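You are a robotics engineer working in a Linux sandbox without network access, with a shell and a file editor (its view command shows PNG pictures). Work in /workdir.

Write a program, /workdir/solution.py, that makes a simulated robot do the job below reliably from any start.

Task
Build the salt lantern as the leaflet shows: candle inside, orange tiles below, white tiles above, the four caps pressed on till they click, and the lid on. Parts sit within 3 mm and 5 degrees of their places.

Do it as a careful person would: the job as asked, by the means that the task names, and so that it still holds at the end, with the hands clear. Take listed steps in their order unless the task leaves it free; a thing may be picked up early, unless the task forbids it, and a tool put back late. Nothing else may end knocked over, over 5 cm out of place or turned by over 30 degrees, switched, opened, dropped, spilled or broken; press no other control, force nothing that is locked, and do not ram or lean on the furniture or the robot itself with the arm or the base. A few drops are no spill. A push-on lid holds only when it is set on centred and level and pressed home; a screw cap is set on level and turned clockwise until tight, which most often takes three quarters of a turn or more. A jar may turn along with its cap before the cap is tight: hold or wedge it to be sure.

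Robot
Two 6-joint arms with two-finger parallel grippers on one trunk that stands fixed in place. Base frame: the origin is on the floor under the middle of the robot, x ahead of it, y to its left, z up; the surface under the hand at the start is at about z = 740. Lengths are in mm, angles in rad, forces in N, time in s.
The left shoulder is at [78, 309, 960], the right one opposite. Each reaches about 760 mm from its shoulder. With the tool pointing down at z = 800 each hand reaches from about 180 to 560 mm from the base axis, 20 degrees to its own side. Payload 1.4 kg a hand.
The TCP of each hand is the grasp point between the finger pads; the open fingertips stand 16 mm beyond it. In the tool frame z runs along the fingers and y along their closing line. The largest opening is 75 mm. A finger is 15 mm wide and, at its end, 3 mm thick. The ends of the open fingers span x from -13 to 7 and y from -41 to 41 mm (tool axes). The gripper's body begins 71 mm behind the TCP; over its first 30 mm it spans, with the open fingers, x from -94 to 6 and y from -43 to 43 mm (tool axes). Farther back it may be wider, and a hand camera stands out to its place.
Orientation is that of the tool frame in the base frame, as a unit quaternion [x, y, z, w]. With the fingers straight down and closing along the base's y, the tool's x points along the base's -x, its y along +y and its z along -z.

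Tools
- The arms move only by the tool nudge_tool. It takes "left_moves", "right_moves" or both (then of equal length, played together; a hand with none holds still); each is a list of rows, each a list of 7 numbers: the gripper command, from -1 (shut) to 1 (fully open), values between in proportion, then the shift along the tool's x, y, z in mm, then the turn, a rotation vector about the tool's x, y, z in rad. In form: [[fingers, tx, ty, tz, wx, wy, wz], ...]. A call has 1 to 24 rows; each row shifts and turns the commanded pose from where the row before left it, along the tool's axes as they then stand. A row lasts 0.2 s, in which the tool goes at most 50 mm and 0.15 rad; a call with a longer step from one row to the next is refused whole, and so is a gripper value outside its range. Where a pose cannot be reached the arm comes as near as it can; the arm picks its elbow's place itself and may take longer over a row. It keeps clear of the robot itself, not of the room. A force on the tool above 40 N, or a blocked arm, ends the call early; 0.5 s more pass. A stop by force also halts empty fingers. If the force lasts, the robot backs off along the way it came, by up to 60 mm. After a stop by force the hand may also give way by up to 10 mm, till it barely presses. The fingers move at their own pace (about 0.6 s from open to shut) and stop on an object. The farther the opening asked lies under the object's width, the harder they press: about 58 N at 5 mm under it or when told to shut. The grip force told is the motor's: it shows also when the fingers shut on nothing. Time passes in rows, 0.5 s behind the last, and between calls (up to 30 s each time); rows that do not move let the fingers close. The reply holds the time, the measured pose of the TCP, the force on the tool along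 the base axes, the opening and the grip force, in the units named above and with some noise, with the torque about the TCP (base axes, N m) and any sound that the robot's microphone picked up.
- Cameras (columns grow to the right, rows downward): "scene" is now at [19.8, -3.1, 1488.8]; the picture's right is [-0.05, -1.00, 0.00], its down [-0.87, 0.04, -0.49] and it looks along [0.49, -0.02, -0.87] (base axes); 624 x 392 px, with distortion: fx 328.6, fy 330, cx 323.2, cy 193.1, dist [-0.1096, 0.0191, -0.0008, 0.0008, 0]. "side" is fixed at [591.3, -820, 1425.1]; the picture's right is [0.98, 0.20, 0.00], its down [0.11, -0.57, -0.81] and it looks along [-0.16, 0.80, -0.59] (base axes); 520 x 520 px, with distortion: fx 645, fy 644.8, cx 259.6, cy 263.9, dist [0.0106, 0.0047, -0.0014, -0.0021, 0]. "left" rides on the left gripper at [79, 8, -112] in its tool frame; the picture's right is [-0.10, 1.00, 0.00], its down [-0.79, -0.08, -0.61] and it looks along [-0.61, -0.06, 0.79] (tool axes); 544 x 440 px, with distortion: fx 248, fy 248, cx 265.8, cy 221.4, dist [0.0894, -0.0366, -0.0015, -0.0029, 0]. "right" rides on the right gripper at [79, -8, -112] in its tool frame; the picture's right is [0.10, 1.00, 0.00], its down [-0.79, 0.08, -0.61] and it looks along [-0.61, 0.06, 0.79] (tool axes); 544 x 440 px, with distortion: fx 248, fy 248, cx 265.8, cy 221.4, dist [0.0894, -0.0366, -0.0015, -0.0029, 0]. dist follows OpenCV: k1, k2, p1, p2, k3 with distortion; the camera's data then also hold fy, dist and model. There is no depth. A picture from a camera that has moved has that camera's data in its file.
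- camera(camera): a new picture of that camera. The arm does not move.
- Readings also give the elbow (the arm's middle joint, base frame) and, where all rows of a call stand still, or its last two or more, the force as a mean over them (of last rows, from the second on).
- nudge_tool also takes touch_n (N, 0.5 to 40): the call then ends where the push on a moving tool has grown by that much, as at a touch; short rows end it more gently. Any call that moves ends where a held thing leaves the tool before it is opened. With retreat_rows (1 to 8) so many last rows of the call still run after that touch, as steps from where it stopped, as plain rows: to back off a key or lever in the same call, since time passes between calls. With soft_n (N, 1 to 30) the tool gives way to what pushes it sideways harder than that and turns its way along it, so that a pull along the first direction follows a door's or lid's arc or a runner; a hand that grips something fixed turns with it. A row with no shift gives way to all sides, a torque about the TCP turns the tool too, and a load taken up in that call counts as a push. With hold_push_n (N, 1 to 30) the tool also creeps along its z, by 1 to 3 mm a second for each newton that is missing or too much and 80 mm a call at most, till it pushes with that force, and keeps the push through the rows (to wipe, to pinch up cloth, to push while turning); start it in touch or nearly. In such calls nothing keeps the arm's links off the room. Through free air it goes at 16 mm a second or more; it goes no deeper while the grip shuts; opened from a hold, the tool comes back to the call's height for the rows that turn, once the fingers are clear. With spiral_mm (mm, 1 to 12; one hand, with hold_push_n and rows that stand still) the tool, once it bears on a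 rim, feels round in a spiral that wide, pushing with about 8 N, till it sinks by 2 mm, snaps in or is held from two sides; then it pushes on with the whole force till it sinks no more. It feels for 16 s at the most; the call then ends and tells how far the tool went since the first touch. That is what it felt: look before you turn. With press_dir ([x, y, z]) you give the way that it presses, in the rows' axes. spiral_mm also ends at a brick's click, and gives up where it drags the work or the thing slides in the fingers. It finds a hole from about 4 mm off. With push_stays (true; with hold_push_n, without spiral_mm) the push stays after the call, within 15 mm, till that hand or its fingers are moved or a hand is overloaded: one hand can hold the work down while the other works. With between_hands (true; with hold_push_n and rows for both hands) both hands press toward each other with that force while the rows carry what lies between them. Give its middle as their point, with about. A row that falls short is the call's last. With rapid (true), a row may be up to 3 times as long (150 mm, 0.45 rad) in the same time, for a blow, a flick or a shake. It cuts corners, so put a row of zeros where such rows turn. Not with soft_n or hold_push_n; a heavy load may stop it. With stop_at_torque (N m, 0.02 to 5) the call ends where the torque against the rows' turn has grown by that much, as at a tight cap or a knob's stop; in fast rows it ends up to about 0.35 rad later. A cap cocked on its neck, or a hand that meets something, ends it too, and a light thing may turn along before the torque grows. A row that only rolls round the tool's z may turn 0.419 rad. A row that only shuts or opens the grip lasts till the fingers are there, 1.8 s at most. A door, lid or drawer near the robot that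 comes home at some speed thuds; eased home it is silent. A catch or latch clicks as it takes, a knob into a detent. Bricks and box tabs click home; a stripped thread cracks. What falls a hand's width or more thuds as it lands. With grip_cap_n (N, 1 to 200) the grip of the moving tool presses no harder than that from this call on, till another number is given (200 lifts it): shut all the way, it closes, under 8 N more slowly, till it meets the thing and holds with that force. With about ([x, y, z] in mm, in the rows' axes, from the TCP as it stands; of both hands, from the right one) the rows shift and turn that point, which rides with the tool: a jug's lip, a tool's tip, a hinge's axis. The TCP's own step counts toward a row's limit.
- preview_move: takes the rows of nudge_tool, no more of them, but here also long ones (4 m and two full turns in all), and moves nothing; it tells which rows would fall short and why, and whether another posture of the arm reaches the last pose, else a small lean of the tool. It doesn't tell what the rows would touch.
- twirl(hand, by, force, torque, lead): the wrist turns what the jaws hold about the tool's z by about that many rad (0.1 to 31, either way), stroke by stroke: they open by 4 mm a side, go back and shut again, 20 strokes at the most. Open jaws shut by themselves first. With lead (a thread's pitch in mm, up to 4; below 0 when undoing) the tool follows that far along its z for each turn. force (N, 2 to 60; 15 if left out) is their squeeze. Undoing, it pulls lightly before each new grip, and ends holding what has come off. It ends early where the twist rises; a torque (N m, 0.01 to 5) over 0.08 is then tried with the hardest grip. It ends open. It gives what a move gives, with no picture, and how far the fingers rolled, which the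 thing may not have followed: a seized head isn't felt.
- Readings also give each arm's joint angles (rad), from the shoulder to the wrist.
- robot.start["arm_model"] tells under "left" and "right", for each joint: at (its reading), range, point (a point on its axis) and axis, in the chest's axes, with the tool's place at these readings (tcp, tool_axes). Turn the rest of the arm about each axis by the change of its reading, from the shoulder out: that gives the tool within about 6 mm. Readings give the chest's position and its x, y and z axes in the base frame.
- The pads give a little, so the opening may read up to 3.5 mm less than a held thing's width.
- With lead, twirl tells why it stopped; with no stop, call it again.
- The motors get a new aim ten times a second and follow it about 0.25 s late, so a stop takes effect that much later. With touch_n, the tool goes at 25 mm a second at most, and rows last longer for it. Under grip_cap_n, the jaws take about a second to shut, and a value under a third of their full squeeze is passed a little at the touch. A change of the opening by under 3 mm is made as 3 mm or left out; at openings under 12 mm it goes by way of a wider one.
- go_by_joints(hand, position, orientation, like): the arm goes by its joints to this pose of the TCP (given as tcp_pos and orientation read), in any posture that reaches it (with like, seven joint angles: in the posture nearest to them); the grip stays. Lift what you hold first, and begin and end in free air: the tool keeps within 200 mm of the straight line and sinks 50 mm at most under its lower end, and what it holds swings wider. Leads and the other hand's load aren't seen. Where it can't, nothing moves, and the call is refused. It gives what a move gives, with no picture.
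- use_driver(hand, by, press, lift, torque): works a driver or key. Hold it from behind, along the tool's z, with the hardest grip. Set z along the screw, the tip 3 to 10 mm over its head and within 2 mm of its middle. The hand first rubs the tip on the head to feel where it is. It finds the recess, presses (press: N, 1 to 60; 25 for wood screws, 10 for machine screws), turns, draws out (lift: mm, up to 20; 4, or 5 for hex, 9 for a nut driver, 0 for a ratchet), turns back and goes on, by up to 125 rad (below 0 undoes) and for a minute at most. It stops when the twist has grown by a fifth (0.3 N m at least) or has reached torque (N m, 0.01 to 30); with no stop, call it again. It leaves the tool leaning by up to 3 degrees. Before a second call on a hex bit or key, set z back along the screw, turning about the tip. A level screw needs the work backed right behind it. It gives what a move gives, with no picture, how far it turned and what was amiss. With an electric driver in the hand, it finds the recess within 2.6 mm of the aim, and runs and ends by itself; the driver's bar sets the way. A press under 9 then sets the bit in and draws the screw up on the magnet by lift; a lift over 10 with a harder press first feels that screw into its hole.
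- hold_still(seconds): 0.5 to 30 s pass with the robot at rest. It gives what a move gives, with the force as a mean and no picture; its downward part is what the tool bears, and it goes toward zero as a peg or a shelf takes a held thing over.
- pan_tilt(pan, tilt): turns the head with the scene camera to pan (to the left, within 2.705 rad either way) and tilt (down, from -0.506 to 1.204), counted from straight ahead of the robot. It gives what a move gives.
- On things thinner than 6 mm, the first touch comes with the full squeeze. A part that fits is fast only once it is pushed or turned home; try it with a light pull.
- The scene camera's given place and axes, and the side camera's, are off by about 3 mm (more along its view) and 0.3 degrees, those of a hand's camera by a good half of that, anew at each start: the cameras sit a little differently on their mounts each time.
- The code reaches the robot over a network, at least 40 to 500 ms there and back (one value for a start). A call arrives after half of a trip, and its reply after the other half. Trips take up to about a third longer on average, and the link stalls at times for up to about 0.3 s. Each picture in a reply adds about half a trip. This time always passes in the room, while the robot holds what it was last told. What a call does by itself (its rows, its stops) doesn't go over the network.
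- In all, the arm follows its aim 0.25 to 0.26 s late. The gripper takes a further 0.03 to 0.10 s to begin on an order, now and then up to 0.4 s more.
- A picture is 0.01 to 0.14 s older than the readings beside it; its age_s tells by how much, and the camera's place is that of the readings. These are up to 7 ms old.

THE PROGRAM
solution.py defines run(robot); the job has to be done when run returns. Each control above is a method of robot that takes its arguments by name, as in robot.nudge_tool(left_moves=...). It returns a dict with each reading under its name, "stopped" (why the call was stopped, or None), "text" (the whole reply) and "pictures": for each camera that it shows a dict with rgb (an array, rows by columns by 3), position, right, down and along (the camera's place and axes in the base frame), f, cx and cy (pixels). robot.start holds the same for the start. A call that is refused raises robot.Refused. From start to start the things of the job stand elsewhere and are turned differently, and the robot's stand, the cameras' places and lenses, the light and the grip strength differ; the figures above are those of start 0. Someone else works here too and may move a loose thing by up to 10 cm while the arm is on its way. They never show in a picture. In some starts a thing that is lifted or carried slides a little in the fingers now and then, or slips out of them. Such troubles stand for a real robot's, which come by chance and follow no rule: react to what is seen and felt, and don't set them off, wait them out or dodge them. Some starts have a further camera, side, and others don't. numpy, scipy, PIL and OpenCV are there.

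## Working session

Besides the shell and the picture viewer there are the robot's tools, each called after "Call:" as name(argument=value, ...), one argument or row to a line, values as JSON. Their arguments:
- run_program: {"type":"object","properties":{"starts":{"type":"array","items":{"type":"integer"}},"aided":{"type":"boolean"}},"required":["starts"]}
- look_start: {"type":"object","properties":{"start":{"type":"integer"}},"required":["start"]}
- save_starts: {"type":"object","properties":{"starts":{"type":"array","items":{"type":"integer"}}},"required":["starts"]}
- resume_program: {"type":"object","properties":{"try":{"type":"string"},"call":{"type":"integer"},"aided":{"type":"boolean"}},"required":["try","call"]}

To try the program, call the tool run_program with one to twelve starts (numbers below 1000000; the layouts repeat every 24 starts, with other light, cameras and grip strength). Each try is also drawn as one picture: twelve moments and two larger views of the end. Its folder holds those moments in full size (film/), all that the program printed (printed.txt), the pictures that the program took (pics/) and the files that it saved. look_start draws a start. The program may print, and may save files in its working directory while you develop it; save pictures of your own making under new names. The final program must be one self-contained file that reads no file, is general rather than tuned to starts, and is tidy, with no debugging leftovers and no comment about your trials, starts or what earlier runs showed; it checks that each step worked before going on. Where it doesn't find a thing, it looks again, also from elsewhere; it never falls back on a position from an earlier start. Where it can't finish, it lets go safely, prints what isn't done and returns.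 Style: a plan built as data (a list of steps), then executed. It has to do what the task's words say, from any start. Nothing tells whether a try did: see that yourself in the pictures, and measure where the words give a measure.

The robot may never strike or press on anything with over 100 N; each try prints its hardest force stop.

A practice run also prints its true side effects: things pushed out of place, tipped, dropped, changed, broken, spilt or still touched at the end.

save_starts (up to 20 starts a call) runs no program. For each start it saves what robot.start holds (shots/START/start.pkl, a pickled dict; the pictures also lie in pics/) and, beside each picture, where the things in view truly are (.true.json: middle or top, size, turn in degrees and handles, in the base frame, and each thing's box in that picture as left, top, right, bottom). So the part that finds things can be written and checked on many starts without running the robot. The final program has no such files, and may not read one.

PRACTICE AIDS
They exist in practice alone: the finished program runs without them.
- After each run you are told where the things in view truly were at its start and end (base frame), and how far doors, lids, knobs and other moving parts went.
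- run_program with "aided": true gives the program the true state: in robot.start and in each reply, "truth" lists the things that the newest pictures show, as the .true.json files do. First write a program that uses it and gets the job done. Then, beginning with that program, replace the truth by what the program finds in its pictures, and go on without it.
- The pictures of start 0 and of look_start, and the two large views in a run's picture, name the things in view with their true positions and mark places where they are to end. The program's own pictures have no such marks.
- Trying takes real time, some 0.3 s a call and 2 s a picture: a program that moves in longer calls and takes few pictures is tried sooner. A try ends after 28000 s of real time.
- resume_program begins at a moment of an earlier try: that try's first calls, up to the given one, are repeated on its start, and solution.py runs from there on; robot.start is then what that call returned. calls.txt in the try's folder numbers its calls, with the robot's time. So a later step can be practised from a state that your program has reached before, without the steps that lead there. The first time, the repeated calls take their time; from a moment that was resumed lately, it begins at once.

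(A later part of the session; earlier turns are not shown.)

Call:
run_program(
  starts=[112,114,115,116,117,118,119,120,121,122,123,124],
  aided=true,
)

```text
start 112: the program ran to its end; ended at 1716 s after 792 calls; force stops 0; side effects: none; picture: runs/024_start112/film.png
truly, at the start (base frame, mm): battery candle middle [246.0, 238.0, 771.0], turned 179.0 degrees; grooved post middle [492.0, 147.0, 822.0], turned -19.0 degrees; grooved post middle [470.0, 81.0, 822.0], turned -19.0 degrees; grooved post middle [536.0, 58.0, 822.0], turned 161.0 degrees; grooved post middle [559.0, 125.0, 822.0], turned 161.0 degrees; orange salt tile middle [299.0, -240.0, 777.0], turned -11.0 degrees; orange salt tile middle [409.0, -302.0, 777.0], turned -11.0 degrees; orange salt tile middle [283.0, -318.0, 777.0], turned -11.0 degrees; orange salt tile middle [394.0, -380.0, 777.0], turned -11.0 degrees; white salt tile middle [416.0, -262.0, 777.0], turned -11.0 degrees; white salt tile middle [291.0, -279.0, 777.0], turned -11.0 degrees; white salt tile middle [401.0, -341.0, 777.0], turned -11.0 degrees; white salt tile middle [276.0, -357.0, 777.0], turned -11.0 degrees; walnut top frame middle [273.0, 121.0, 759.0], turned -87.0 degrees; brass lantern lid middle [567.0, 311.0, 755.0], turned -20.0 degrees; brass cap middle [420.0, -489.0, 748.0], turned -139.0 degrees
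truly, at the end (base frame, mm): battery candle middle [429.0, -97.0, 791.0], turned 44.0 degrees; grooved post middle [383.0, -50.0, 824.0], turned -90.0 degrees; grooved post middle [383.0, -144.0, 824.0], turned 0.0 degrees; grooved post middle [477.0, -145.0, 824.0], turned 90.0 degrees; grooved post middle [477.0, -50.0, 824.0], turned -180.0 degrees; orange salt tile middle [431.0, -145.0, 793.0], turned 0.0 degrees; orange salt tile middle [478.0, -98.0, 793.0], turned 90.0 degrees; orange salt tile middle [430.0, -50.0, 793.0], turned -1.0 degrees; orange salt tile middle [383.0, -97.0, 793.0], turned 90.0 degrees; white salt tile middle [478.0, -98.0, 845.0], turned 90.0 degrees; white salt tile middle [383.0, -98.0, 845.0], turned 90.0 degrees; white salt tile middle [431.0, -145.0, 845.0], turned 0.0 degrees; white salt tile middle [430.0, -51.0, 845.0], turned 0.0 degrees; walnut top frame middle [430.0, -97.0, 878.0], turned -180.0 degrees; brass lantern lid middle [567.0, 311.0, 755.0], turned -20.0 degrees; brass cap middle [474.0, -335.0, 749.0], turned -4.0 degrees
Setback: dropped on purpose.
Setback: dropped on purpose.
Setback: no cap can be taken where it is.
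Setback: no cap can be taken where it is.
Setback: no cap can be taken where it is.
Setback: no cap can be taken where it is.
Setback: no cap can be taken where it is.
Setback: no cap can be taken where it is.
Setback: no cap can be taken where it is.
Setback: no cap can be taken where it is.
Setback: no cap can be taken where it is.
Setback: no cap can be taken where it is.
Not done (too many setbacks in a row): press the caps on; put the lid on.

start 114: the program ran to its end; ended at 1067 s after 619 calls; force stops 0; side effects: none; picture: runs/024_start114/film.png
truly, at the start (base frame, mm): battery candle middle [304.0, 155.0, 771.0], turned -45.0 degrees; grooved post middle [523.0, 93.0, 822.0], turned 0.0 degrees; grooved post middle [523.0, 23.0, 822.0], turned 0.0 degrees; grooved post middle [593.0, 23.0, 822.0], turned 180.0 degrees; grooved post middle [593.0, 93.0, 822.0], turned 180.0 degrees; orange salt tile middle [412.0, -307.0, 777.0], turned -1.0 degrees; orange salt tile middle [532.0, -348.0, 777.0], turned -1.0 degrees; orange salt tile middle [411.0, -387.0, 777.0], turned -1.0 degrees; orange salt tile middle [531.0, -428.0, 777.0], turned -1.0 degrees; white salt tile middle [532.0, -308.0, 777.0], turned -1.0 degrees; white salt tile middle [412.0, -347.0, 777.0], turned -1.0 degrees; white salt tile middle [531.0, -388.0, 777.0], turned -1.0 degrees; white salt tile middle [411.0, -427.0, 777.0], turned -1.0 degrees; walnut top frame middle [394.0, 32.0, 759.0], turned -92.0 degrees; brass lantern lid middle [607.0, 200.0, 755.0], turned 131.0 degrees; brass cap middle [302.0, -480.0, 748.0], turned 142.0 degrees
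truly, at the end (base frame, mm): battery candle middle [480.0, -147.0, 791.0], turned -165.0 degrees; grooved post middle [433.0, -194.0, 824.0], turned 0.0 degrees; grooved post middle [527.0, -194.0, 824.0], turned 90.0 degrees; grooved post middle [433.0, -100.0, 824.0], turned -90.0 degrees; grooved post middle [527.0, -100.0, 824.0], turned 180.0 degrees; orange salt tile middle [480.0, -101.0, 793.0], turned 0.0 degrees; orange salt tile middle [433.0, -148.0, 793.0], turned 90.0 degrees; orange salt tile middle [527.0, -148.0, 793.0], turned 90.0 degrees; orange salt tile middle [480.0, -195.0, 793.0], turned 0.0 degrees; white salt tile middle [479.0, -195.0, 845.0], turned 0.0 degrees; white salt tile middle [527.0, -148.0, 845.0], turned 90.0 degrees; white salt tile middle [480.0, -100.0, 845.0], turned 0.0 degrees; white salt tile middle [433.0, -147.0, 845.0], turned 90.0 degrees; walnut top frame middle [481.0, -147.0, 878.0], turned 179.0 degrees; brass lantern lid middle [481.0, -147.0, 891.0], turned 89.0 degrees; brass cap middle [431.0, -196.0, 892.0], turned 126.0 degrees
Setback: the right arm fell short: stopped in row 4 (right hand): the held thing left the tool; the commanded pose is now the measured one.
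Done: put the lid on.

start 115: the program ran to its end; ended at 1036 s after 568 calls; force stops 0; side effects: none; picture: runs/024_start115/film.png
truly, at the start (base frame, mm): battery candle middle [506.0, 299.0, 771.0], turned 45.0 degrees; grooved post middle [456.0, 97.0, 822.0], turned 1.0 degrees; grooved post middle [457.0, 27.0, 822.0], turned 1.0 degrees; grooved post middle [527.0, 29.0, 822.0], turned -179.0 degrees; grooved post middle [526.0, 99.0, 822.0], turned -179.0 degrees; orange salt tile middle [302.0, -249.0, 777.0], turned 8.0 degrees; orange salt tile middle [426.0, -271.0, 777.0], turned 8.0 degrees; orange salt tile middle [313.0, -328.0, 777.0], turned 8.0 degrees; orange salt tile middle [438.0, -350.0, 777.0], turned 8.0 degrees; white salt tile middle [420.0, -232.0, 777.0], turned 8.0 degrees; white salt tile middle [307.0, -289.0, 777.0], turned 8.0 degrees; white salt tile middle [432.0, -311.0, 777.0], turned 8.0 degrees; white salt tile middle [319.0, -368.0, 777.0], turned 8.0 degrees; walnut top frame middle [309.0, 91.0, 759.0], turned -60.0 degrees; brass lantern lid middle [368.0, 269.0, 755.0], turned 135.0 degrees; brass cap middle [461.0, -543.0, 748.0], turned 73.0 degrees
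truly, at the end (base frame, mm): battery candle middle [430.0, -97.0, 791.0], turned 74.0 degrees; grooved post middle [383.0, -144.0, 824.0], turned 0.0 degrees; grooved post middle [477.0, -144.0, 824.0], turned 90.0 degrees; grooved post middle [477.0, -50.0, 824.0], turned 180.0 degrees; grooved post middle [383.0, -50.0, 824.0], turned -90.0 degrees; orange salt tile middle [430.0, -144.0, 793.0], turned 0.0 degrees; orange salt tile middle [477.0, -98.0, 793.0], turned 90.0 degrees; orange salt tile middle [383.0, -97.0, 793.0], turned 90.0 degrees; orange salt tile middle [430.0, -50.0, 793.0], turned 0.0 degrees; white salt tile middle [477.0, -97.0, 845.0], turned 90.0 degrees; white salt tile middle [383.0, -97.0, 845.0], turned 90.0 degrees; white salt tile middle [429.0, -50.0, 845.0], turned 0.0 degrees; white salt tile middle [429.0, -145.0, 845.0], turned 0.0 degrees; walnut top frame middle [430.0, -98.0, 878.0], turned -90.0 degrees; brass lantern lid middle [430.0, -97.0, 891.0], turned -179.0 degrees; brass cap middle [479.0, -146.0, 892.0], turned 103.0 degrees
Done: put the lid on.

start 116: the program ran to its end; ended at 1079 s after 613 calls; force stops 0; side effects: none; picture: runs/024_start116/film.png
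truly, at the start (base frame, mm): battery candle middle [313.0, 262.0, 771.0], turned 103.0 degrees; grooved post middle [507.0, 108.0, 822.0], turned 15.0 degrees; grooved post middle [525.0, 41.0, 822.0], turned 15.0 degrees; grooved post middle [593.0, 58.0, 822.0], turned -165.0 degrees; grooved post middle [575.0, 126.0, 822.0], turned -165.0 degrees; orange salt tile middle [328.0, -273.0, 777.0], turned -1.0 degrees; orange salt tile middle [447.0, -316.0, 777.0], turned -1.0 degrees; orange salt tile middle [326.0, -353.0, 777.0], turned -1.0 degrees; orange salt tile middle [445.0, -396.0, 777.0], turned -1.0 degrees; white salt tile middle [448.0, -276.0, 777.0], turned -1.0 degrees; white salt tile middle [327.0, -313.0, 777.0], turned -1.0 degrees; white salt tile middle [446.0, -356.0, 777.0], turned -1.0 degrees; white salt tile middle [325.0, -393.0, 777.0], turned -1.0 degrees; walnut top frame middle [305.0, -18.0, 759.0], turned -65.0 degrees; brass lantern lid middle [396.0, 176.0, 755.0], turned -3.0 degrees; brass cap middle [686.0, -389.0, 748.0], turned 153.0 degrees
truly, at the end (base frame, mm): battery candle middle [480.0, -97.0, 791.0], turned -31.0 degrees; grooved post middle [433.0, -144.0, 824.0], turned 0.0 degrees; grooved post middle [527.0, -145.0, 824.0], turned 90.0 degrees; grooved post middle [527.0, -50.0, 824.0], turned 179.0 degrees; grooved post middle [433.0, -50.0, 824.0], turned -90.0 degrees; orange salt tile middle [433.0, -98.0, 793.0], turned 90.0 degrees; orange salt tile middle [527.0, -97.0, 793.0], turned 90.0 degrees; orange salt tile middle [480.0, -145.0, 793.0], turned 0.0 degrees; orange salt tile middle [480.0, -50.0, 793.0], turned 0.0 degrees; white salt tile middle [527.0, -98.0, 845.0], turned 90.0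 degrees; white salt tile middle [433.0, -98.0, 845.0], turned 90.0 degrees; white salt tile middle [479.0, -51.0, 845.0], turned 0.0 degrees; white salt tile middle [481.0, -144.0, 845.0], turned 0.0 degrees; walnut top frame middle [479.0, -97.0, 878.0], turned -180.0 degrees; brass lantern lid middle [479.0, -97.0, 891.0], turned 0.0 degrees; brass cap middle [529.0, -48.0, 892.0], turned 153.0 degrees
Done: put the lid on.

start 117: the program ran to its end; ended at 7979 s after 2983 calls; force stops 0; side effects: none; picture: runs/024_start117/film.png
truly, at the start (base frame, mm): battery candle middle [573.0, -57.0, 771.0], turned -170.0 degrees; grooved post middle [503.0, 239.0, 822.0], turned -22.0 degrees; grooved post middle [476.0, 174.0, 822.0], turned -22.0 degrees; grooved post middle [541.0, 148.0, 822.0], turned 158.0 degrees; grooved post middle [567.0, 213.0, 822.0], turned 158.0 degrees; orange salt tile middle [328.0, -228.0, 777.0], turned 7.0 degrees; orange salt tile middle [452.0, -253.0, 777.0], turned 7.0 degrees; orange salt tile middle [337.0, -307.0, 777.0], turned 7.0 degrees; orange salt tile middle [461.0, -333.0, 777.0], turned 7.0 degrees; white salt tile middle [447.0, -214.0, 777.0], turned 7.0 degrees; white salt tile middle [332.0, -268.0, 777.0], turned 7.0 degrees; white salt tile middle [456.0, -293.0, 777.0], turned 7.0 degrees; white salt tile middle [342.0, -347.0, 777.0], turned 7.0 degrees; walnut top frame middle [220.0, 55.0, 759.0], turned -90.0 degrees; brass lantern lid middle [363.0, 375.0, 755.0], turned -1.0 degrees; brass cap middle [624.0, -342.0, 748.0], turned 147.0 degrees
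truly, at the end (base frame, mm): battery candle middle [430.0, -47.0, 791.0], turned 99.0 degrees; grooved post middle [383.0, -1.0, 824.0], turned -90.0 degrees; grooved post middle [384.0, -94.0, 824.0], turned -1.0 degrees; grooved post middle [553.0, -95.0, 764.0], turned 90.0 degrees; grooved post middle [477.0, -1.0, 824.0], turned -180.0 degrees; orange salt tile middle [430.0, -1.0, 793.0], turned 0.0 degrees; orange salt tile middle [479.0, -53.0, 793.0], turned 91.0 degrees; orange salt tile middle [384.0, -48.0, 793.0], turned 91.0 degrees; orange salt tile middle [439.0, -97.0, 793.0], turned -3.0 degrees; white salt tile middle [478.0, -49.0, 845.0], turned 90.0 degrees; white salt tile middle [384.0, -48.0, 845.0], turned 91.0 degrees; white salt tile middle [430.0, -95.0, 845.0], turned 0.0 degrees; white salt tile middle [429.0, -1.0, 845.0], turned 0.0 degrees; walnut top frame middle [145.0, 59.0, 748.0], turned -90.0 degrees; brass lantern lid middle [363.0, 375.0, 755.0], turned -1.0 degrees; brass cap middle [624.0, -342.0, 748.0], turned 147.0 degrees
Setback: the orange tile doesn't sit in its place.
Setback: the orange tile doesn't sit in its place.
Setback: no orange tile can be taken where it is.
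Setback: the left arm fell short: stopped in row 8 (left hand): the held thing left the tool; the commanded pose is now the measured one.
Setback: the frame isn't where it was.
Setback: a frame is nowhere to be seen.
Setback: a frame is nowhere to be seen.
Setback: no frame can be taken where it is.
Setback: a frame is nowhere to be seen.
Setback: a frame is nowhere to be seen.
Setback: no frame can be taken where it is.
Setback: no frame can be taken where it is.
Setback: no frame can be taken where it is.
Not done (too many setbacks in a row): lay the frame on the pins; press the caps on; put the lid on.

start 118: the program ran to its end; ended at 1343 s after 716 calls; force stops 0; side effects: none; picture: runs/024_start118/film.png
truly, at the start (base frame, mm): battery candle middle [511.0, 190.0, 771.0], turned 151.0 degrees; grooved post middle [457.0, 65.0, 822.0], turned 3.0 degrees; grooved post middle [460.0, -5.0, 822.0], turned 3.0 degrees; grooved post middle [530.0, -2.0, 822.0], turned -177.0 degrees; grooved post middle [527.0, 68.0, 822.0], turned -177.0 degrees; orange salt tile middle [345.0, -324.0, 777.0], turned -6.0 degrees; orange salt tile middle [460.0, -377.0, 777.0], turned -6.0 degrees; orange salt tile middle [337.0, -404.0, 777.0], turned -6.0 degrees; orange salt tile middle [452.0, -457.0, 777.0], turned -6.0 degrees; white salt tile middle [465.0, -338.0, 777.0], turned -6.0 degrees; white salt tile middle [341.0, -364.0, 777.0], turned -6.0 degrees; white salt tile middle [456.0, -417.0, 777.0], turned -6.0 degrees; white salt tile middle [332.0, -444.0, 777.0], turned -6.0 degrees; walnut top frame middle [285.0, 41.0, 759.0], turned -95.0 degrees; brass lantern lid middle [361.0, 279.0, 755.0], turned -172.0 degrees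; brass cap middle [522.0, -531.0, 748.0], turned 78.0 degrees
truly, at the end (base frame, mm): battery candle middle [430.0, -146.0, 791.0], turned 60.0 degrees; grooved post middle [476.0, -194.0, 824.0], turned 89.0 degrees; grooved post middle [382.0, -193.0, 824.0], turned -1.0 degrees; grooved post middle [478.0, -100.0, 824.0], turned 179.0 degrees; grooved post middle [384.0, -99.0, 824.0], turned -91.0 degrees; orange salt tile middle [383.0, -146.0, 793.0], turned 89.0 degrees; orange salt tile middle [477.0, -147.0, 793.0], turned 89.0 degrees; orange salt tile middle [431.0, -99.0, 793.0], turned -1.0 degrees; orange salt tile middle [430.0, -194.0, 793.0], turned -1.0 degrees; white salt tile middle [430.0, -193.0, 845.0], turned 0.0 degrees; white salt tile middle [431.0, -99.0, 845.0], turned -1.0 degrees; white salt tile middle [477.0, -148.0, 845.0], turned 90.0 degrees; white salt tile middle [382.0, -146.0, 845.0], turned 89.0 degrees; walnut top frame middle [431.0, -146.0, 878.0], turned -1.0 degrees; brass lantern lid middle [430.0, -145.0, 891.0], turned 179.0 degrees; brass cap middle [380.0, -195.0, 894.0], turned -158.0 degrees
Setback: the candle isn't where it was.
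Setback: the right arm fell short: stopped in row 5 (right hand): the held thing left the tool; the commanded pose is now the measured one.
Setback: the right arm fell short: stopped in row 6 (right hand): the arm was blocked (forearm on something outside); the commanded pose is now the measured one.
Setback: something holds the right hand back.
Setback: something holds the right hand back.
Setback: the right arm fell short: stopped in row 5 (right hand): the arm was blocked (forearm on something outside); the commanded pose is now the measured one.
Setback: the left hand doesn't get to its place.
Done: put the lid on.

start 119: the program ran to its end; ended at 1280 s after 666 calls; force stops 0; side effects: none; picture: runs/024_start119/film.png
truly, at the start (base frame, mm): battery candle middle [617.0, 233.0, 771.0], turned -156.0 degrees; grooved post middle [469.0, 189.0, 822.0], turned -2.0 degrees; grooved post middle [467.0, 119.0, 822.0], turned -2.0 degrees; grooved post middle [537.0, 117.0, 822.0], turned 178.0 degrees; grooved post middle [539.0, 186.0, 822.0], turned 178.0 degrees; orange salt tile middle [279.0, -272.0, 777.0], turned -3.0 degrees; orange salt tile middle [397.0, -318.0, 777.0], turned -3.0 degrees; orange salt tile middle [275.0, -352.0, 777.0], turned -3.0 degrees; orange salt tile middle [392.0, -398.0, 777.0], turned -3.0 degrees; white salt tile middle [399.0, -278.0, 777.0], turned -3.0 degrees; white salt tile middle [277.0, -312.0, 777.0], turned -3.0 degrees; white salt tile middle [395.0, -358.0, 777.0], turned -3.0 degrees; white salt tile middle [273.0, -391.0, 777.0], turned -3.0 degrees; walnut top frame middle [329.0, 113.0, 759.0], turned -79.0 degrees; brass lantern lid middle [253.0, 306.0, 755.0], turned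 -80.0 degrees; brass cap middle [623.0, -364.0, 748.0], turned -18.0 degrees
truly, at the end (base frame, mm): battery candle middle [431.0, -98.0, 791.0], turned -137.0 degrees; grooved post middle [383.0, -144.0, 824.0], turned 0.0 degrees; grooved post middle [383.0, -50.0, 824.0], turned -90.0 degrees; grooved post middle [477.0, -50.0, 824.0], turned 180.0 degrees; grooved post middle [477.0, -145.0, 824.0], turned 90.0 degrees; orange salt tile middle [430.0, -50.0, 793.0], turned 0.0 degrees; orange salt tile middle [477.0, -98.0, 793.0], turned 90.0 degrees; orange salt tile middle [430.0, -145.0, 793.0], turned 0.0 degrees; orange salt tile middle [382.0, -98.0, 793.0], turned 90.0 degrees; white salt tile middle [477.0, -98.0, 845.0], turned 90.0 degrees; white salt tile middle [430.0, -145.0, 845.0], turned 0.0 degrees; white salt tile middle [383.0, -98.0, 845.0], turned 90.0 degrees; white salt tile middle [431.0, -50.0, 845.0], turned 0.0 degrees; walnut top frame middle [431.0, -97.0, 878.0], turned -91.0 degrees; brass lantern lid middle [430.0, -97.0, 891.0], turned 179.0 degrees; brass cap middle [479.0, -147.0, 892.0], turned -35.0 degrees
Setback: the candle isn't where it was.
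Setback: the right arm fell short: stopped in row 4 (right hand): the held thing left the tool; the commanded pose is now the measured one.
Done: put the lid on.

start 120: the program ran to its end; ended at 1169 s after 665 calls; force stops 0; side effects: none; picture: runs/024_start120/film.png
truly, at the start (base frame, mm): battery candle middle [574.0, 345.0, 771.0], turned 95.0 degrees; grooved post middle [497.0, 186.0, 822.0], turned 5.0 degrees; grooved post middle [503.0, 116.0, 822.0], turned 5.0 degrees; grooved post middle [573.0, 121.0, 822.0], turned -175.0 degrees; grooved post middle [567.0, 191.0, 822.0], turned -175.0 degrees; orange salt tile middle [432.0, -232.0, 777.0], turned 5.0 degrees; orange salt tile middle [555.0, -261.0, 777.0], turned 5.0 degrees; orange salt tile middle [439.0, -311.0, 777.0], turned 5.0 degrees; orange salt tile middle [563.0, -341.0, 777.0], turned 5.0 degrees; white salt tile middle [552.0, -221.0, 777.0], turned 5.0 degrees; white salt tile middle [436.0, -271.0, 777.0], turned 5.0 degrees; white salt tile middle [559.0, -301.0, 777.0], turned 5.0 degrees; white salt tile middle [443.0, -351.0, 777.0], turned 5.0 degrees; walnut top frame middle [368.0, 134.0, 759.0], turned -89.0 degrees; brass lantern lid middle [424.0, 318.0, 755.0], turned -180.0 degrees; brass cap middle [241.0, -141.0, 748.0], turned -149.0 degrees
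truly, at the end (base frame, mm): battery candle middle [480.0, -48.0, 791.0], turned 93.0 degrees; grooved post middle [433.0, -94.0, 824.0], turned 0.0 degrees; grooved post middle [527.0, -95.0, 824.0], turned 90.0 degrees; grooved post middle [527.0, 0.0, 824.0], turned 179.0 degrees; grooved post middle [433.0, 0.0, 824.0], turned -90.0 degrees; orange salt tile middle [527.0, -48.0, 793.0], turned 90.0 degrees; orange salt tile middle [480.0, -95.0, 793.0], turned 0.0 degrees; orange salt tile middle [480.0, -1.0, 793.0], turned 0.0 degrees; orange salt tile middle [433.0, -48.0, 793.0], turned 90.0 degrees; white salt tile middle [527.0, -48.0, 845.0], turned 90.0 degrees; white salt tile middle [433.0, -48.0, 845.0], turned 90.0 degrees; white salt tile middle [480.0, -95.0, 845.0], turned 0.0 degrees; white salt tile middle [480.0, -1.0, 845.0], turned 0.0 degrees; walnut top frame middle [480.0, -48.0, 878.0], turned -180.0 degrees; brass lantern lid middle [479.0, -49.0, 891.0], turned -180.0 degrees; brass cap middle [431.0, 2.0, 892.0], turned -104.0 degrees
Done: put the lid on.

start 121: the program ran to its end; ended at 1250 s after 658 calls; force stops 0; side effects: none; picture: runs/024_start121/film.png
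truly, at the start (base frame, mm): battery candle middle [594.0, 366.0, 771.0], turned -154.0 degrees; grooved post middle [548.0, 161.0, 822.0], turned -10.0 degrees; grooved post middle [536.0, 92.0, 822.0], turned -10.0 degrees; grooved post middle [605.0, 80.0, 822.0], turned 170.0 degrees; grooved post middle [617.0, 149.0, 822.0], turned 170.0 degrees; orange salt tile middle [399.0, -188.0, 777.0], turned 9.0 degrees; orange salt tile middle [524.0, -209.0, 777.0], turned 9.0 degrees; orange salt tile middle [411.0, -267.0, 777.0], turned 9.0 degrees; orange salt tile middle [536.0, -288.0, 777.0], turned 9.0 degrees; white salt tile middle [517.0, -169.0, 777.0], turned 9.0 degrees; white salt tile middle [405.0, -227.0, 777.0], turned 9.0 degrees; white salt tile middle [530.0, -248.0, 777.0], turned 9.0 degrees; white salt tile middle [417.0, -306.0, 777.0], turned 9.0 degrees; walnut top frame middle [363.0, 158.0, 759.0], turned -82.0 degrees; brass lantern lid middle [329.0, 366.0, 755.0], turned -67.0 degrees; brass cap middle [623.0, -346.0, 748.0], turned -116.0 degrees
truly, at the end (base frame, mm): battery candle middle [480.0, -47.0, 791.0], turned -89.0 degrees; grooved post middle [433.0, 0.0, 824.0], turned -90.0 degrees; grooved post middle [433.0, -94.0, 824.0], turned 0.0 degrees; grooved post middle [527.0, -94.0, 824.0], turned 90.0 degrees; grooved post middle [527.0, 0.0, 824.0], turned -180.0 degrees; orange salt tile middle [527.0, -47.0, 793.0], turned 90.0 degrees; orange salt tile middle [480.0, -94.0, 793.0], turned 0.0 degrees; orange salt tile middle [480.0, 0.0, 793.0], turned 0.0 degrees; orange salt tile middle [432.0, -47.0, 793.0], turned 90.0 degrees; white salt tile middle [479.0, -94.0, 845.0], turned 0.0 degrees; white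 salt tile middle [527.0, -48.0, 845.0], turned 90.0 degrees; white salt tile middle [433.0, -48.0, 845.0], turned 90.0 degrees; white salt tile middle [480.0, -1.0, 845.0], turned 0.0 degrees; walnut top frame middle [480.0, -47.0, 878.0], turned -89.0 degrees; brass lantern lid middle [480.0, -47.0, 891.0], turned -179.0 degrees; brass cap middle [529.0, -96.0, 892.0], turned -116.0 degrees
Setback: the candle isn't where it was.
Done: put the lid on.

start 122: the program ran to its end; ended at 1218 s after 655 calls; force stops 0; side effects: none; picture: runs/024_start122/film.png
truly, at the start (base frame, mm): battery candle middle [433.0, 367.0, 771.0], turned -57.0 degrees; grooved post middle [602.0, 165.0, 822.0], turned -24.0 degrees; grooved post middle [573.0, 101.0, 822.0], turned -24.0 degrees; grooved post middle [637.0, 72.0, 822.0], turned 156.0 degrees; grooved post middle [666.0, 136.0, 822.0], turned 156.0 degrees; orange salt tile middle [446.0, -250.0, 777.0], turned -8.0 degrees; orange salt tile middle [559.0, -307.0, 777.0], turned -8.0 degrees; orange salt tile middle [435.0, -329.0, 777.0], turned -8.0 degrees; orange salt tile middle [548.0, -386.0, 777.0], turned -8.0 degrees; white salt tile middle [565.0, -267.0, 777.0], turned -8.0 degrees; white salt tile middle [440.0, -289.0, 777.0], turned -8.0 degrees; white salt tile middle [553.0, -346.0, 777.0], turned -8.0 degrees; white salt tile middle [429.0, -369.0, 777.0], turned -8.0 degrees; walnut top frame middle [324.0, -17.0, 759.0], turned -112.0 degrees; brass lantern lid middle [448.0, 214.0, 755.0], turned -53.0 degrees; brass cap middle [461.0, -480.0, 748.0], turned -25.0 degrees
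truly, at the end (base frame, mm): battery candle middle [530.0, -97.0, 791.0], turned -27.0 degrees; grooved post middle [483.0, -50.0, 824.0], turned -90.0 degrees; grooved post middle [483.0, -145.0, 824.0], turned 0.0 degrees; grooved post middle [577.0, -144.0, 824.0], turned 90.0 degrees; grooved post middle [577.0, -50.0, 824.0], turned 180.0 degrees; orange salt tile middle [576.0, -97.0, 793.0], turned 90.0 degrees; orange salt tile middle [530.0, -145.0, 793.0], turned 0.0 degrees; orange salt tile middle [483.0, -97.0, 793.0], turned 90.0 degrees; orange salt tile middle [530.0, -50.0, 793.0], turned 0.0 degrees; white salt tile middle [529.0, -145.0, 845.0], turned 0.0 degrees; white salt tile middle [577.0, -97.0, 845.0], turned 90.0 degrees; white salt tile middle [483.0, -98.0, 845.0], turned 90.0 degrees; white salt tile middle [530.0, -50.0, 845.0], turned 0.0 degrees; walnut top frame middle [530.0, -97.0, 878.0], turned -180.0 degrees; brass lantern lid middle [530.0, -97.0, 891.0], turned -89.0 degrees; brass cap middle [481.0, -147.0, 892.0], turned 4.0 degrees
Setback: the right arm fell short: stopped in row 6 (right hand): the held thing left the tool; the commanded pose is now the measured one.
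Done: put the lid on.

start 123: the program ran to its end; ended at 1045 s after 618 calls; force stops 0; side effects: none; picture: runs/024_start123/film.png
truly, at the start (base frame, mm): battery candle middle [476.0, 287.0, 771.0], turned 9.0 degrees; grooved post middle [499.0, 185.0, 822.0], turned 4.0 degrees; grooved post middle [505.0, 116.0, 822.0], turned 4.0 degrees; grooved post middle [575.0, 121.0, 822.0], turned -176.0 degrees; grooved post middle [569.0, 191.0, 822.0], turned -176.0 degrees; orange salt tile middle [340.0, -203.0, 777.0], turned -1.0 degrees; orange salt tile middle [459.0, -246.0, 777.0], turned -1.0 degrees; orange salt tile middle [338.0, -283.0, 777.0], turned -1.0 degrees; orange salt tile middle [457.0, -326.0, 777.0], turned -1.0 degrees; white salt tile middle [460.0, -206.0, 777.0], turned -1.0 degrees; white salt tile middle [339.0, -243.0, 777.0], turned -1.0 degrees; white salt tile middle [458.0, -286.0, 777.0], turned -1.0 degrees; white salt tile middle [337.0, -323.0, 777.0], turned -1.0 degrees; walnut top frame middle [348.0, 196.0, 759.0], turned -92.0 degrees; brass lantern lid middle [257.0, 315.0, 755.0], turned -178.0 degrees; brass cap middle [687.0, -329.0, 748.0], turned 110.0 degrees
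truly, at the end (base frame, mm): battery candle middle [430.0, -48.0, 791.0], turned 9.0 degrees; grooved post middle [383.0, -94.0, 824.0], turned 0.0 degrees; grooved post middle [383.0, 0.0, 824.0], turned -90.0 degrees; grooved post middle [477.0, -94.0, 824.0], turned 90.0 degrees; grooved post middle [477.0, 0.0, 824.0], turned 180.0 degrees; orange salt tile middle [477.0, -48.0, 793.0], turned 90.0 degrees; orange salt tile middle [430.0, -94.0, 793.0], turned 0.0 degrees; orange salt tile middle [383.0, -47.0, 793.0], turned 90.0 degrees; orange salt tile middle [430.0, 0.0, 793.0], turned 0.0 degrees; white salt tile middle [430.0, 0.0, 845.0], turned 0.0 degrees; white salt tile middle [430.0, -94.0, 845.0], turned 0.0 degrees; white salt tile middle [478.0, -48.0, 845.0], turned 90.0 degrees; white salt tile middle [383.0, -47.0, 845.0], turned 91.0 degrees; walnut top frame middle [430.0, -47.0, 878.0], turned -90.0 degrees; brass lantern lid middle [430.0, -46.0, 891.0], turned 90.0 degrees; brass cap middle [479.0, -96.0, 892.0], turned -175.0 degrees
Setback: the left arm fell short: stopped in row 5 (left hand): the held thing left the tool; the commanded pose is now the measured one.
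Done: put the lid on.

start 124: the program ran to its end; ended at 1217 s after 702 calls; force stops 0; side effects: none; picture: runs/024_start124/film.png
truly, at the start (base frame, mm): battery candle middle [630.0, 192.0, 771.0], turned 63.0 degrees; grooved post middle [522.0, 106.0, 822.0], turned -2.0 degrees; grooved post middle [519.0, 36.0, 822.0], turned -2.0 degrees; grooved post middle [589.0, 33.0, 822.0], turned 178.0 degrees; grooved post middle [592.0, 103.0, 822.0], turned 178.0 degrees; orange salt tile middle [417.0, -307.0, 777.0], turned 8.0 degrees; orange salt tile middle [541.0, -328.0, 777.0], turned 8.0 degrees; orange salt tile middle [428.0, -386.0, 777.0], turned 8.0 degrees; orange salt tile middle [553.0, -408.0, 777.0], turned 8.0 degrees; white salt tile middle [535.0, -289.0, 777.0], turned 8.0 degrees; white salt tile middle [423.0, -346.0, 777.0], turned 8.0 degrees; white salt tile middle [547.0, -368.0, 777.0], turned 8.0 degrees; white salt tile middle [434.0, -425.0, 777.0], turned 8.0 degrees; walnut top frame middle [382.0, 60.0, 759.0], turned -85.0 degrees; brass lantern lid middle [380.0, 282.0, 755.0], turned -22.0 degrees; brass cap middle [320.0, -49.0, 748.0], turned -127.0 degrees
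truly, at the end (base frame, mm): battery candle middle [480.0, -98.0, 791.0], turned 32.0 degrees; grooved post middle [433.0, -144.0, 824.0], turned 0.0 degrees; grooved post middle [527.0, -144.0, 824.0], turned 91.0 degrees; grooved post middle [433.0, -51.0, 824.0], turned -90.0 degrees; grooved post middle [527.0, -50.0, 824.0], turned 180.0 degrees; orange salt tile middle [527.0, -98.0, 793.0], turned 90.0 degrees; orange salt tile middle [480.0, -144.0, 793.0], turned 0.0 degrees; orange salt tile middle [480.0, -50.0, 793.0], turned 0.0 degrees; orange salt tile middle [433.0, -98.0, 793.0], turned 90.0 degrees; white salt tile middle [527.0, -97.0, 845.0], turned 91.0 degrees; white salt tile middle [433.0, -98.0, 845.0], turned 90.0 degrees; white salt tile middle [480.0, -144.0, 845.0], turned 0.0 degrees; white salt tile middle [480.0, -51.0, 845.0], turned 0.0 degrees; walnut top frame middle [479.0, -98.0, 878.0], turned -180.0 degrees; brass lantern lid middle [479.0, -99.0, 891.0], turned 0.0 degrees; brass cap middle [431.0, -48.0, 892.0], turned -68.0 degrees
Setback: the cap isn't where it was.
Done: put the lid on.
```

```bash
cd /workdir; cat > tmp/ev.sh <<'E'
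#!/bin/bash
# events of a run: moves near setbacks
for r in "$@"; do echo "#### $r"; grep -n -E "^(==|Setback|Not)|DROP|EXAMINE|LOOK CLOSER|REFUSED" /workdir/runs/${r/_/_start}/log.txt | awk '{ if ($0 ~ /== take/) { if (show) print; show=0; last=$0; shown=0 } else { if (!shown && last != prev) print last; prev=last; shown=1; show=1; print } }' | uniq | sed 's/; the commanded pose is now the measured one.//; s/the \(right\|left\) arm fell short: stopped in//' | cut -c1-${W:-190} | head -${N:-40}; done
E
chmod +x tmp/ev.sh; tmp/ev.sh 024_114 024_118 024_119 024_122 024_123; N=24 tmp/ev.sh 024_117
```

```text
#### 024_114
167:== take orange tile [406.7 -391.0 777.0] right tilt 35 head -1 w7 cost 6.5 pinch [-10.0 0.0 45.0] -> [524.1 -151.5 792.9] tilt 35 head 90 move 6 t=316
190:   LOOK CLOSER orange tile call 204
194:   EXAMINE orange tile [523.8 -151.9 792.9] v54..56 seats 1 -> [523.8 -151.9 792.9] lean 0 yaw -90 SEATED TRUE orange [3.2 4.9 1.1] tilt 0 yaw 90.0
196:== take orange tile [525.5 -433.4 777.1] right tilt 25 head -1 w7 cost 3.0 pinch [0.0 0.0 45.0] -> [429.7 -151.4 793.1] tilt 25 head 89 move 7 t=390
213:Setback:  row 4 (right hand): the held thing left the tool
220:   EXAMINE orange tile [540.1 -445.6 765.2] v61..63 seats 3 -> [523.6 -432.1 784.2] lean 10 yaw -3  TRUE orange [6.4 5.1 -0.2] tilt 11 yaw -1.0
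221:== take orange tile [523.6 -432.1 784.2] right tilt 15 head -3 w7 cost 4.5 pinch [0.0 0.0 45.0] -> [476.3 -198.8 792.9] tilt 25 head -0 move 8 t=443
#### 024_118
8:== take candle [506.4 192.8 771.0] left tilt 30 head 45 w38 cost 0.0 pinch [0.0 0.0 30.0] -> [428.2 -145.1 790.5] tilt 30 head -45 move 1 t=54
14:Setback: the candle isn't where it was.
21:   EXAMINE candle [534.4 271.6 740.0] v10..12 seats 0 -> [514.2 262.3 771.0] lean 0 yaw -75  TRUE batter [8.8 -3.3 -0.0] tilt 0 yaw 149.0
22:== take candle [514.2 262.3 771.0] left tilt 30 head 60 w38 cost 1.2 pinch [0.0 0.0 30.0] -> [426.6 -146.1 790.5] tilt 30 head -29 move 2 t=90
414:== take frame [275.9 41.1 759.4] right tilt 30 head 85 w33 cost 2.5 pinch [0.0 -46.5 6.8] -> [422.1 -147.2 877.7] tilt 30 head 0 move 15 t=791
433:Setback:  row 5 (right hand): the held thing left the tool
440:   EXAMINE frame [285.8 47.4 740.0] v119..121 seats 1 -> [283.9 43.4 759.7] lean 0 yaw -88  TRUE walnut [9.1 -0.4 -0.7] tilt 0 yaw -89.0
441:== take frame [283.9 43.4 759.7] left tilt 45 head -88 w33 cost 3.4 pinch [0.0 46.5 7.2] -> [422.1 -147.2 877.7] tilt 45 head 0 move 16 t=864
578:== take cap [185.0 -142.3 748.7] right tilt -25 head 0 w18 cost 13.9 pinch [0.0 0.0 6.0] -> [372.5 -98.5 891.9] tilt -25 head 135 move 20 t=1103
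594:Setback:  row 6 (right hand): the arm was blocked (forearm on something outside)
596:== take cap [184.8 -142.3 748.7] right tilt -25 head 0 w18 cost 16.0 pinch [0.0 0.0 6.0] -> [372.4 -98.5 891.9] tilt -25 head 135 move 21 t=1122
605:Setback: something holds the right hand back.
607:== take cap [184.8 -142.3 748.7] right tilt -25 head 0 w18 cost 18.3 pinch [0.0 0.0 6.0] -> [372.4 -98.5 891.9] tilt -25 head 135 move 22 t=1129
616:Setback: something holds the right hand back.
618:== take cap [184.8 -142.3 748.7] right tilt -25 head 0 w18 cost 21.5 pinch [0.0 0.0 6.0] -> [372.4 -98.5 891.9] tilt -25 head 135 move 23 t=1137
632:Setback:  row 5 (right hand): the arm was blocked (forearm on something outside)
634:== take cap [184.8 -142.2 748.7] left tilt -30 head 30 w18 cost 19.2 pinch [0.0 0.0 6.9] -> [372.4 -98.5 891.9] tilt -30 head 60 move 24 t=1147
659:Setback: the left hand doesn't get to its place.
661:== take cap [184.5 -142.3 748.7] right tilt -30 head 30 w18 cost 23.9 pinch [0.0 0.0 6.9] -> [372.3 -98.3 891.9] tilt -30 head 135 move 25 t=1178
731:== take lid [349.6 279.4 754.5] left tilt 35 head -37 w20 cost 0.1 pinch [0.0 0.0 24.0] -> [422.5 -145.8 892.3] tilt 35 head -45 move 26 t=1253
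790:   LOOK CLOSER lid call 702
802:   EXAMINE lid [421.8 -146.6 892.3] v176..178 seats 1 -> [421.1 -145.2 892.0] lean 0 yaw -1 SEATED TRUE brass  [8.9 0.2 -1.0] tilt 0 yaw 179.0
#### 024_119
8:== take candle [622.0 232.8 771.0] left tilt 30 head -45 w38 cost 0.1 pinch [0.0 0.0 30.0] -> [433.6 -96.8 790.5] tilt 30 head -15 move 1 t=54
14:Setback: the candle isn't where it was.
21:   EXAMINE candle [659.1 293.9 740.0] v10..12 seats 0 -> [639.1 282.5 771.0] lean 0 yaw -53  TRUE batter [-9.1 1.5 0.0] tilt 0 yaw -158.0
22:== take candle [639.1 282.5 771.0] left tilt 35 head -38 w38 cost 2.0 pinch [0.0 0.0 30.0] -> [435.5 -97.2 790.5] tilt 35 head -16 move 2 t=90
315:== take orange tile [407.1 -319.4 777.2] right tilt 35 head -4 w7 cost 4.7 pinch [-10.0 0.0 45.0] -> [487.7 -97.9 792.9] tilt 35 head 90 move 10 t=632
341:   LOOK CLOSER orange tile call 343
345:   EXAMINE orange tile [487.9 -98.0 793.0] v90..92 seats 1 -> [488.4 -97.7 792.9] lean 0 yaw -90 SEATED TRUE orange [-11.4 0.7 1.1] tilt 0 yaw 90.0
348:== take white tile [283.2 -392.2 777.3] right tilt 20 head -3 w7 cost 0.4 pinch [0.0 0.0 45.0] -> [440.9 -50.8 845.0] tilt 20 head -0 move 11 t=718
373:== take white tile [287.9 -312.1 777.4] right tilt 20 head -3 w7 cost 0.3 pinch [0.0 0.0 45.0] -> [441.2 -145.0 845.0] tilt 20 head 0 move 12 t=765
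392:Setback:  row 4 (right hand): the held thing left the tool
399:   EXAMINE white tile [316.9 -328.6 765.3] v105..107 seats 3 -> [301.8 -306.6 791.4] lean 178 yaw -3  TRUE white  [-11.8 0.6 0.6] tilt 0 yaw -3.0
400:== take white tile [301.8 -306.6 791.4] right tilt 25 head -3 w7 cost 0.4 pinch [-10.0 0.0 45.0] -> [441.4 -144.5 845.0] tilt 25 head 0 move 13 t=822
#### 024_122
204:== take orange tile [425.0 -332.2 777.1] right tilt 25 head -9 w7 cost 3.1 pinch [0.0 0.0 45.0] -> [475.1 -101.0 793.1] tilt 25 head 90 move 7 t=410
226:Setback:  row 6 (right hand): the held thing left the tool
233:   EXAMINE orange tile [428.9 -337.8 765.1] v62..64 seats 3 -> [421.4 -333.0 777.9] lean 0 yaw 171  TRUE orange [12.6 5.0 0.1] tilt 0 yaw -8.0
234:== take orange tile [421.4 -333.0 777.9] right tilt 25 head -9 w7 cost 5.3 pinch [0.0 0.0 45.0] -> [473.9 -102.2 793.2] tilt 25 head 89 move 8 t=464
273:== take orange tile [435.3 -254.8 777.2] right tilt 60 head -9 w7 cost 16.5 pinch [-10.0 0.0 45.0] -> [568.0 -103.9 793.0] tilt 60 head 89 move 9 t=535
309:   LOOK CLOSER orange tile call 317
313:   EXAMINE orange tile [568.1 -103.3 793.0] v83..85 seats 1 -> [569.2 -102.8 793.0] lean 0 yaw -90 SEATED TRUE orange [7.8 6.8 1.0] tilt 0 yaw 91.0
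315:== take orange tile [549.5 -312.4 777.2] right tilt 20 head -9 w7 cost 3.1 pinch [0.0 0.0 45.0] -> [522.2 -149.7 793.0] tilt 20 head -0 move 10 t=632
#### 024_123
564:== take lid [263.6 312.1 754.7] left tilt 30 head 77 w20 cost 0.0 pinch [0.0 0.0 24.0] -> [433.1 -51.9 892.2] tilt 30 head -16 move 19 t=916
583:Setback:  row 5 (left hand): the held thing left the tool
590:   EXAMINE lid [262.8 318.3 740.0] v153..155 seats 0 -> [258.4 315.6 754.9] lean 0 yaw -75  TRUE brass  [-4.4 1.4 0.1] tilt 0 yaw -164.0
591:== take lid [258.4 315.6 754.9] left tilt 25 head 90 w20 cost 1.1 pinch [0.0 0.0 24.0] -> [433.3 -51.8 892.2] tilt 25 head -16 move 20 t=977
#### 024_117
228:== take orange tile [449.9 -346.8 777.3] right tilt 25 head 4 w7 cost 2.9 pinch [-10.0 0.0 45.0] -> [426.3 -106.6 792.9] tilt 25 head -1 move 8 t=497
264:   LOOK CLOSER orange tile call 265
268:   EXAMINE orange tile [426.4 -107.1 793.0] v72..74 seats 1 -> [423.4 -105.6 797.8] lean 175 yaw 178  TRUE orange [3.6 11.6 1.2] tilt 5 yaw 0.0
269:Setback: the orange tile doesn't sit in its place.
271:== take orange tile [423.4 -105.6 797.8] right tilt 25 head -2 w7 cost 12.3 pinch [-10.0 0.0 45.0] -> [427.1 -107.0 792.9] tilt 20 head -2 move 9 t=612
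305:== take orange tile [442.9 -267.8 777.3] right tilt 25 head 5 w7 cost 3.4 pinch [0.0 0.0 45.0] -> [475.0 -62.0 793.0] tilt 25 head 88 move 10 t=683
337:   LOOK CLOSER orange tile call 340
341:   EXAMINE orange tile [474.5 -62.5 793.0] v92..94 seats 1 -> [474.6 -68.6 796.7] lean 175 yaw 89  TRUE orange [3.4 14.6 -2.7] tilt 0 yaw 91.0
342:Setback: the orange tile doesn't sit in its place.
344:Setback: no orange tile can be taken where it is.
351:   EXAMINE orange tile [527.2 -91.6 740.0] v96..98 seats 1 -> [476.1 -62.2 793.0] lean 0 yaw -91 SEATED TRUE orange [1.9 8.2 1.0] tilt 0 yaw 91.0
354:== take white tile [331.2 -358.4 777.4] right tilt 25 head 5 w7 cost 0.0 pinch [0.0 0.0 45.0] -> [429.4 -13.9 845.1] tilt 25 head -2 move 11 t=846
536:== take frame [220.5 46.6 759.2] left tilt 30 head -92 w33 cost 2.5 pinch [0.0 46.5 6.8] -> [427.4 -62.3 877.5] tilt 30 head -2 move 15 t=1192
553:Setback:  row 8 (left hand): the held thing left the tool
560:   EXAMINE frame [200.6 62.6 753.2] v147..149 seats 1 -> None
566:   EXAMINE frame [179.8 135.0 740.0] v151..153 seats 1 -> None
572:   EXAMINE frame [182.8 97.9 740.0] v155..157 seats 1 -> None
576:   EXAMINE frame [186.7 -17.9 740.0] v158..160 seats 1 -> None
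590:   EXAMINE frame [592.4 -116.3 740.0] v166..168 seats 1 -> None
598:   EXAMINE frame [538.4 -161.6 740.0] v171..173 seats 1 -> None
602:   EXAMINE frame [552.8 -128.4 740.0] v174..176 seats 1 -> None
612:   EXAMINE frame [556.3 -211.5 740.0] v180..182 seats 1 -> [515.5 -92.3 768.1] lean 23 yaw -66  TRUE walnut [-370.5 151.3 -20.1] tilt 22 yaw -90.0
613:== take frame [515.5 -92.3 768.1] right tilt 8 head 24 w33 cost 7.7 pinch [0.0 -46.5 6.8] -> [428.6 -62.6 877.4] tilt 30 head -2 move 16 t=1702
619:Setback: the frame isn't where it was.
```

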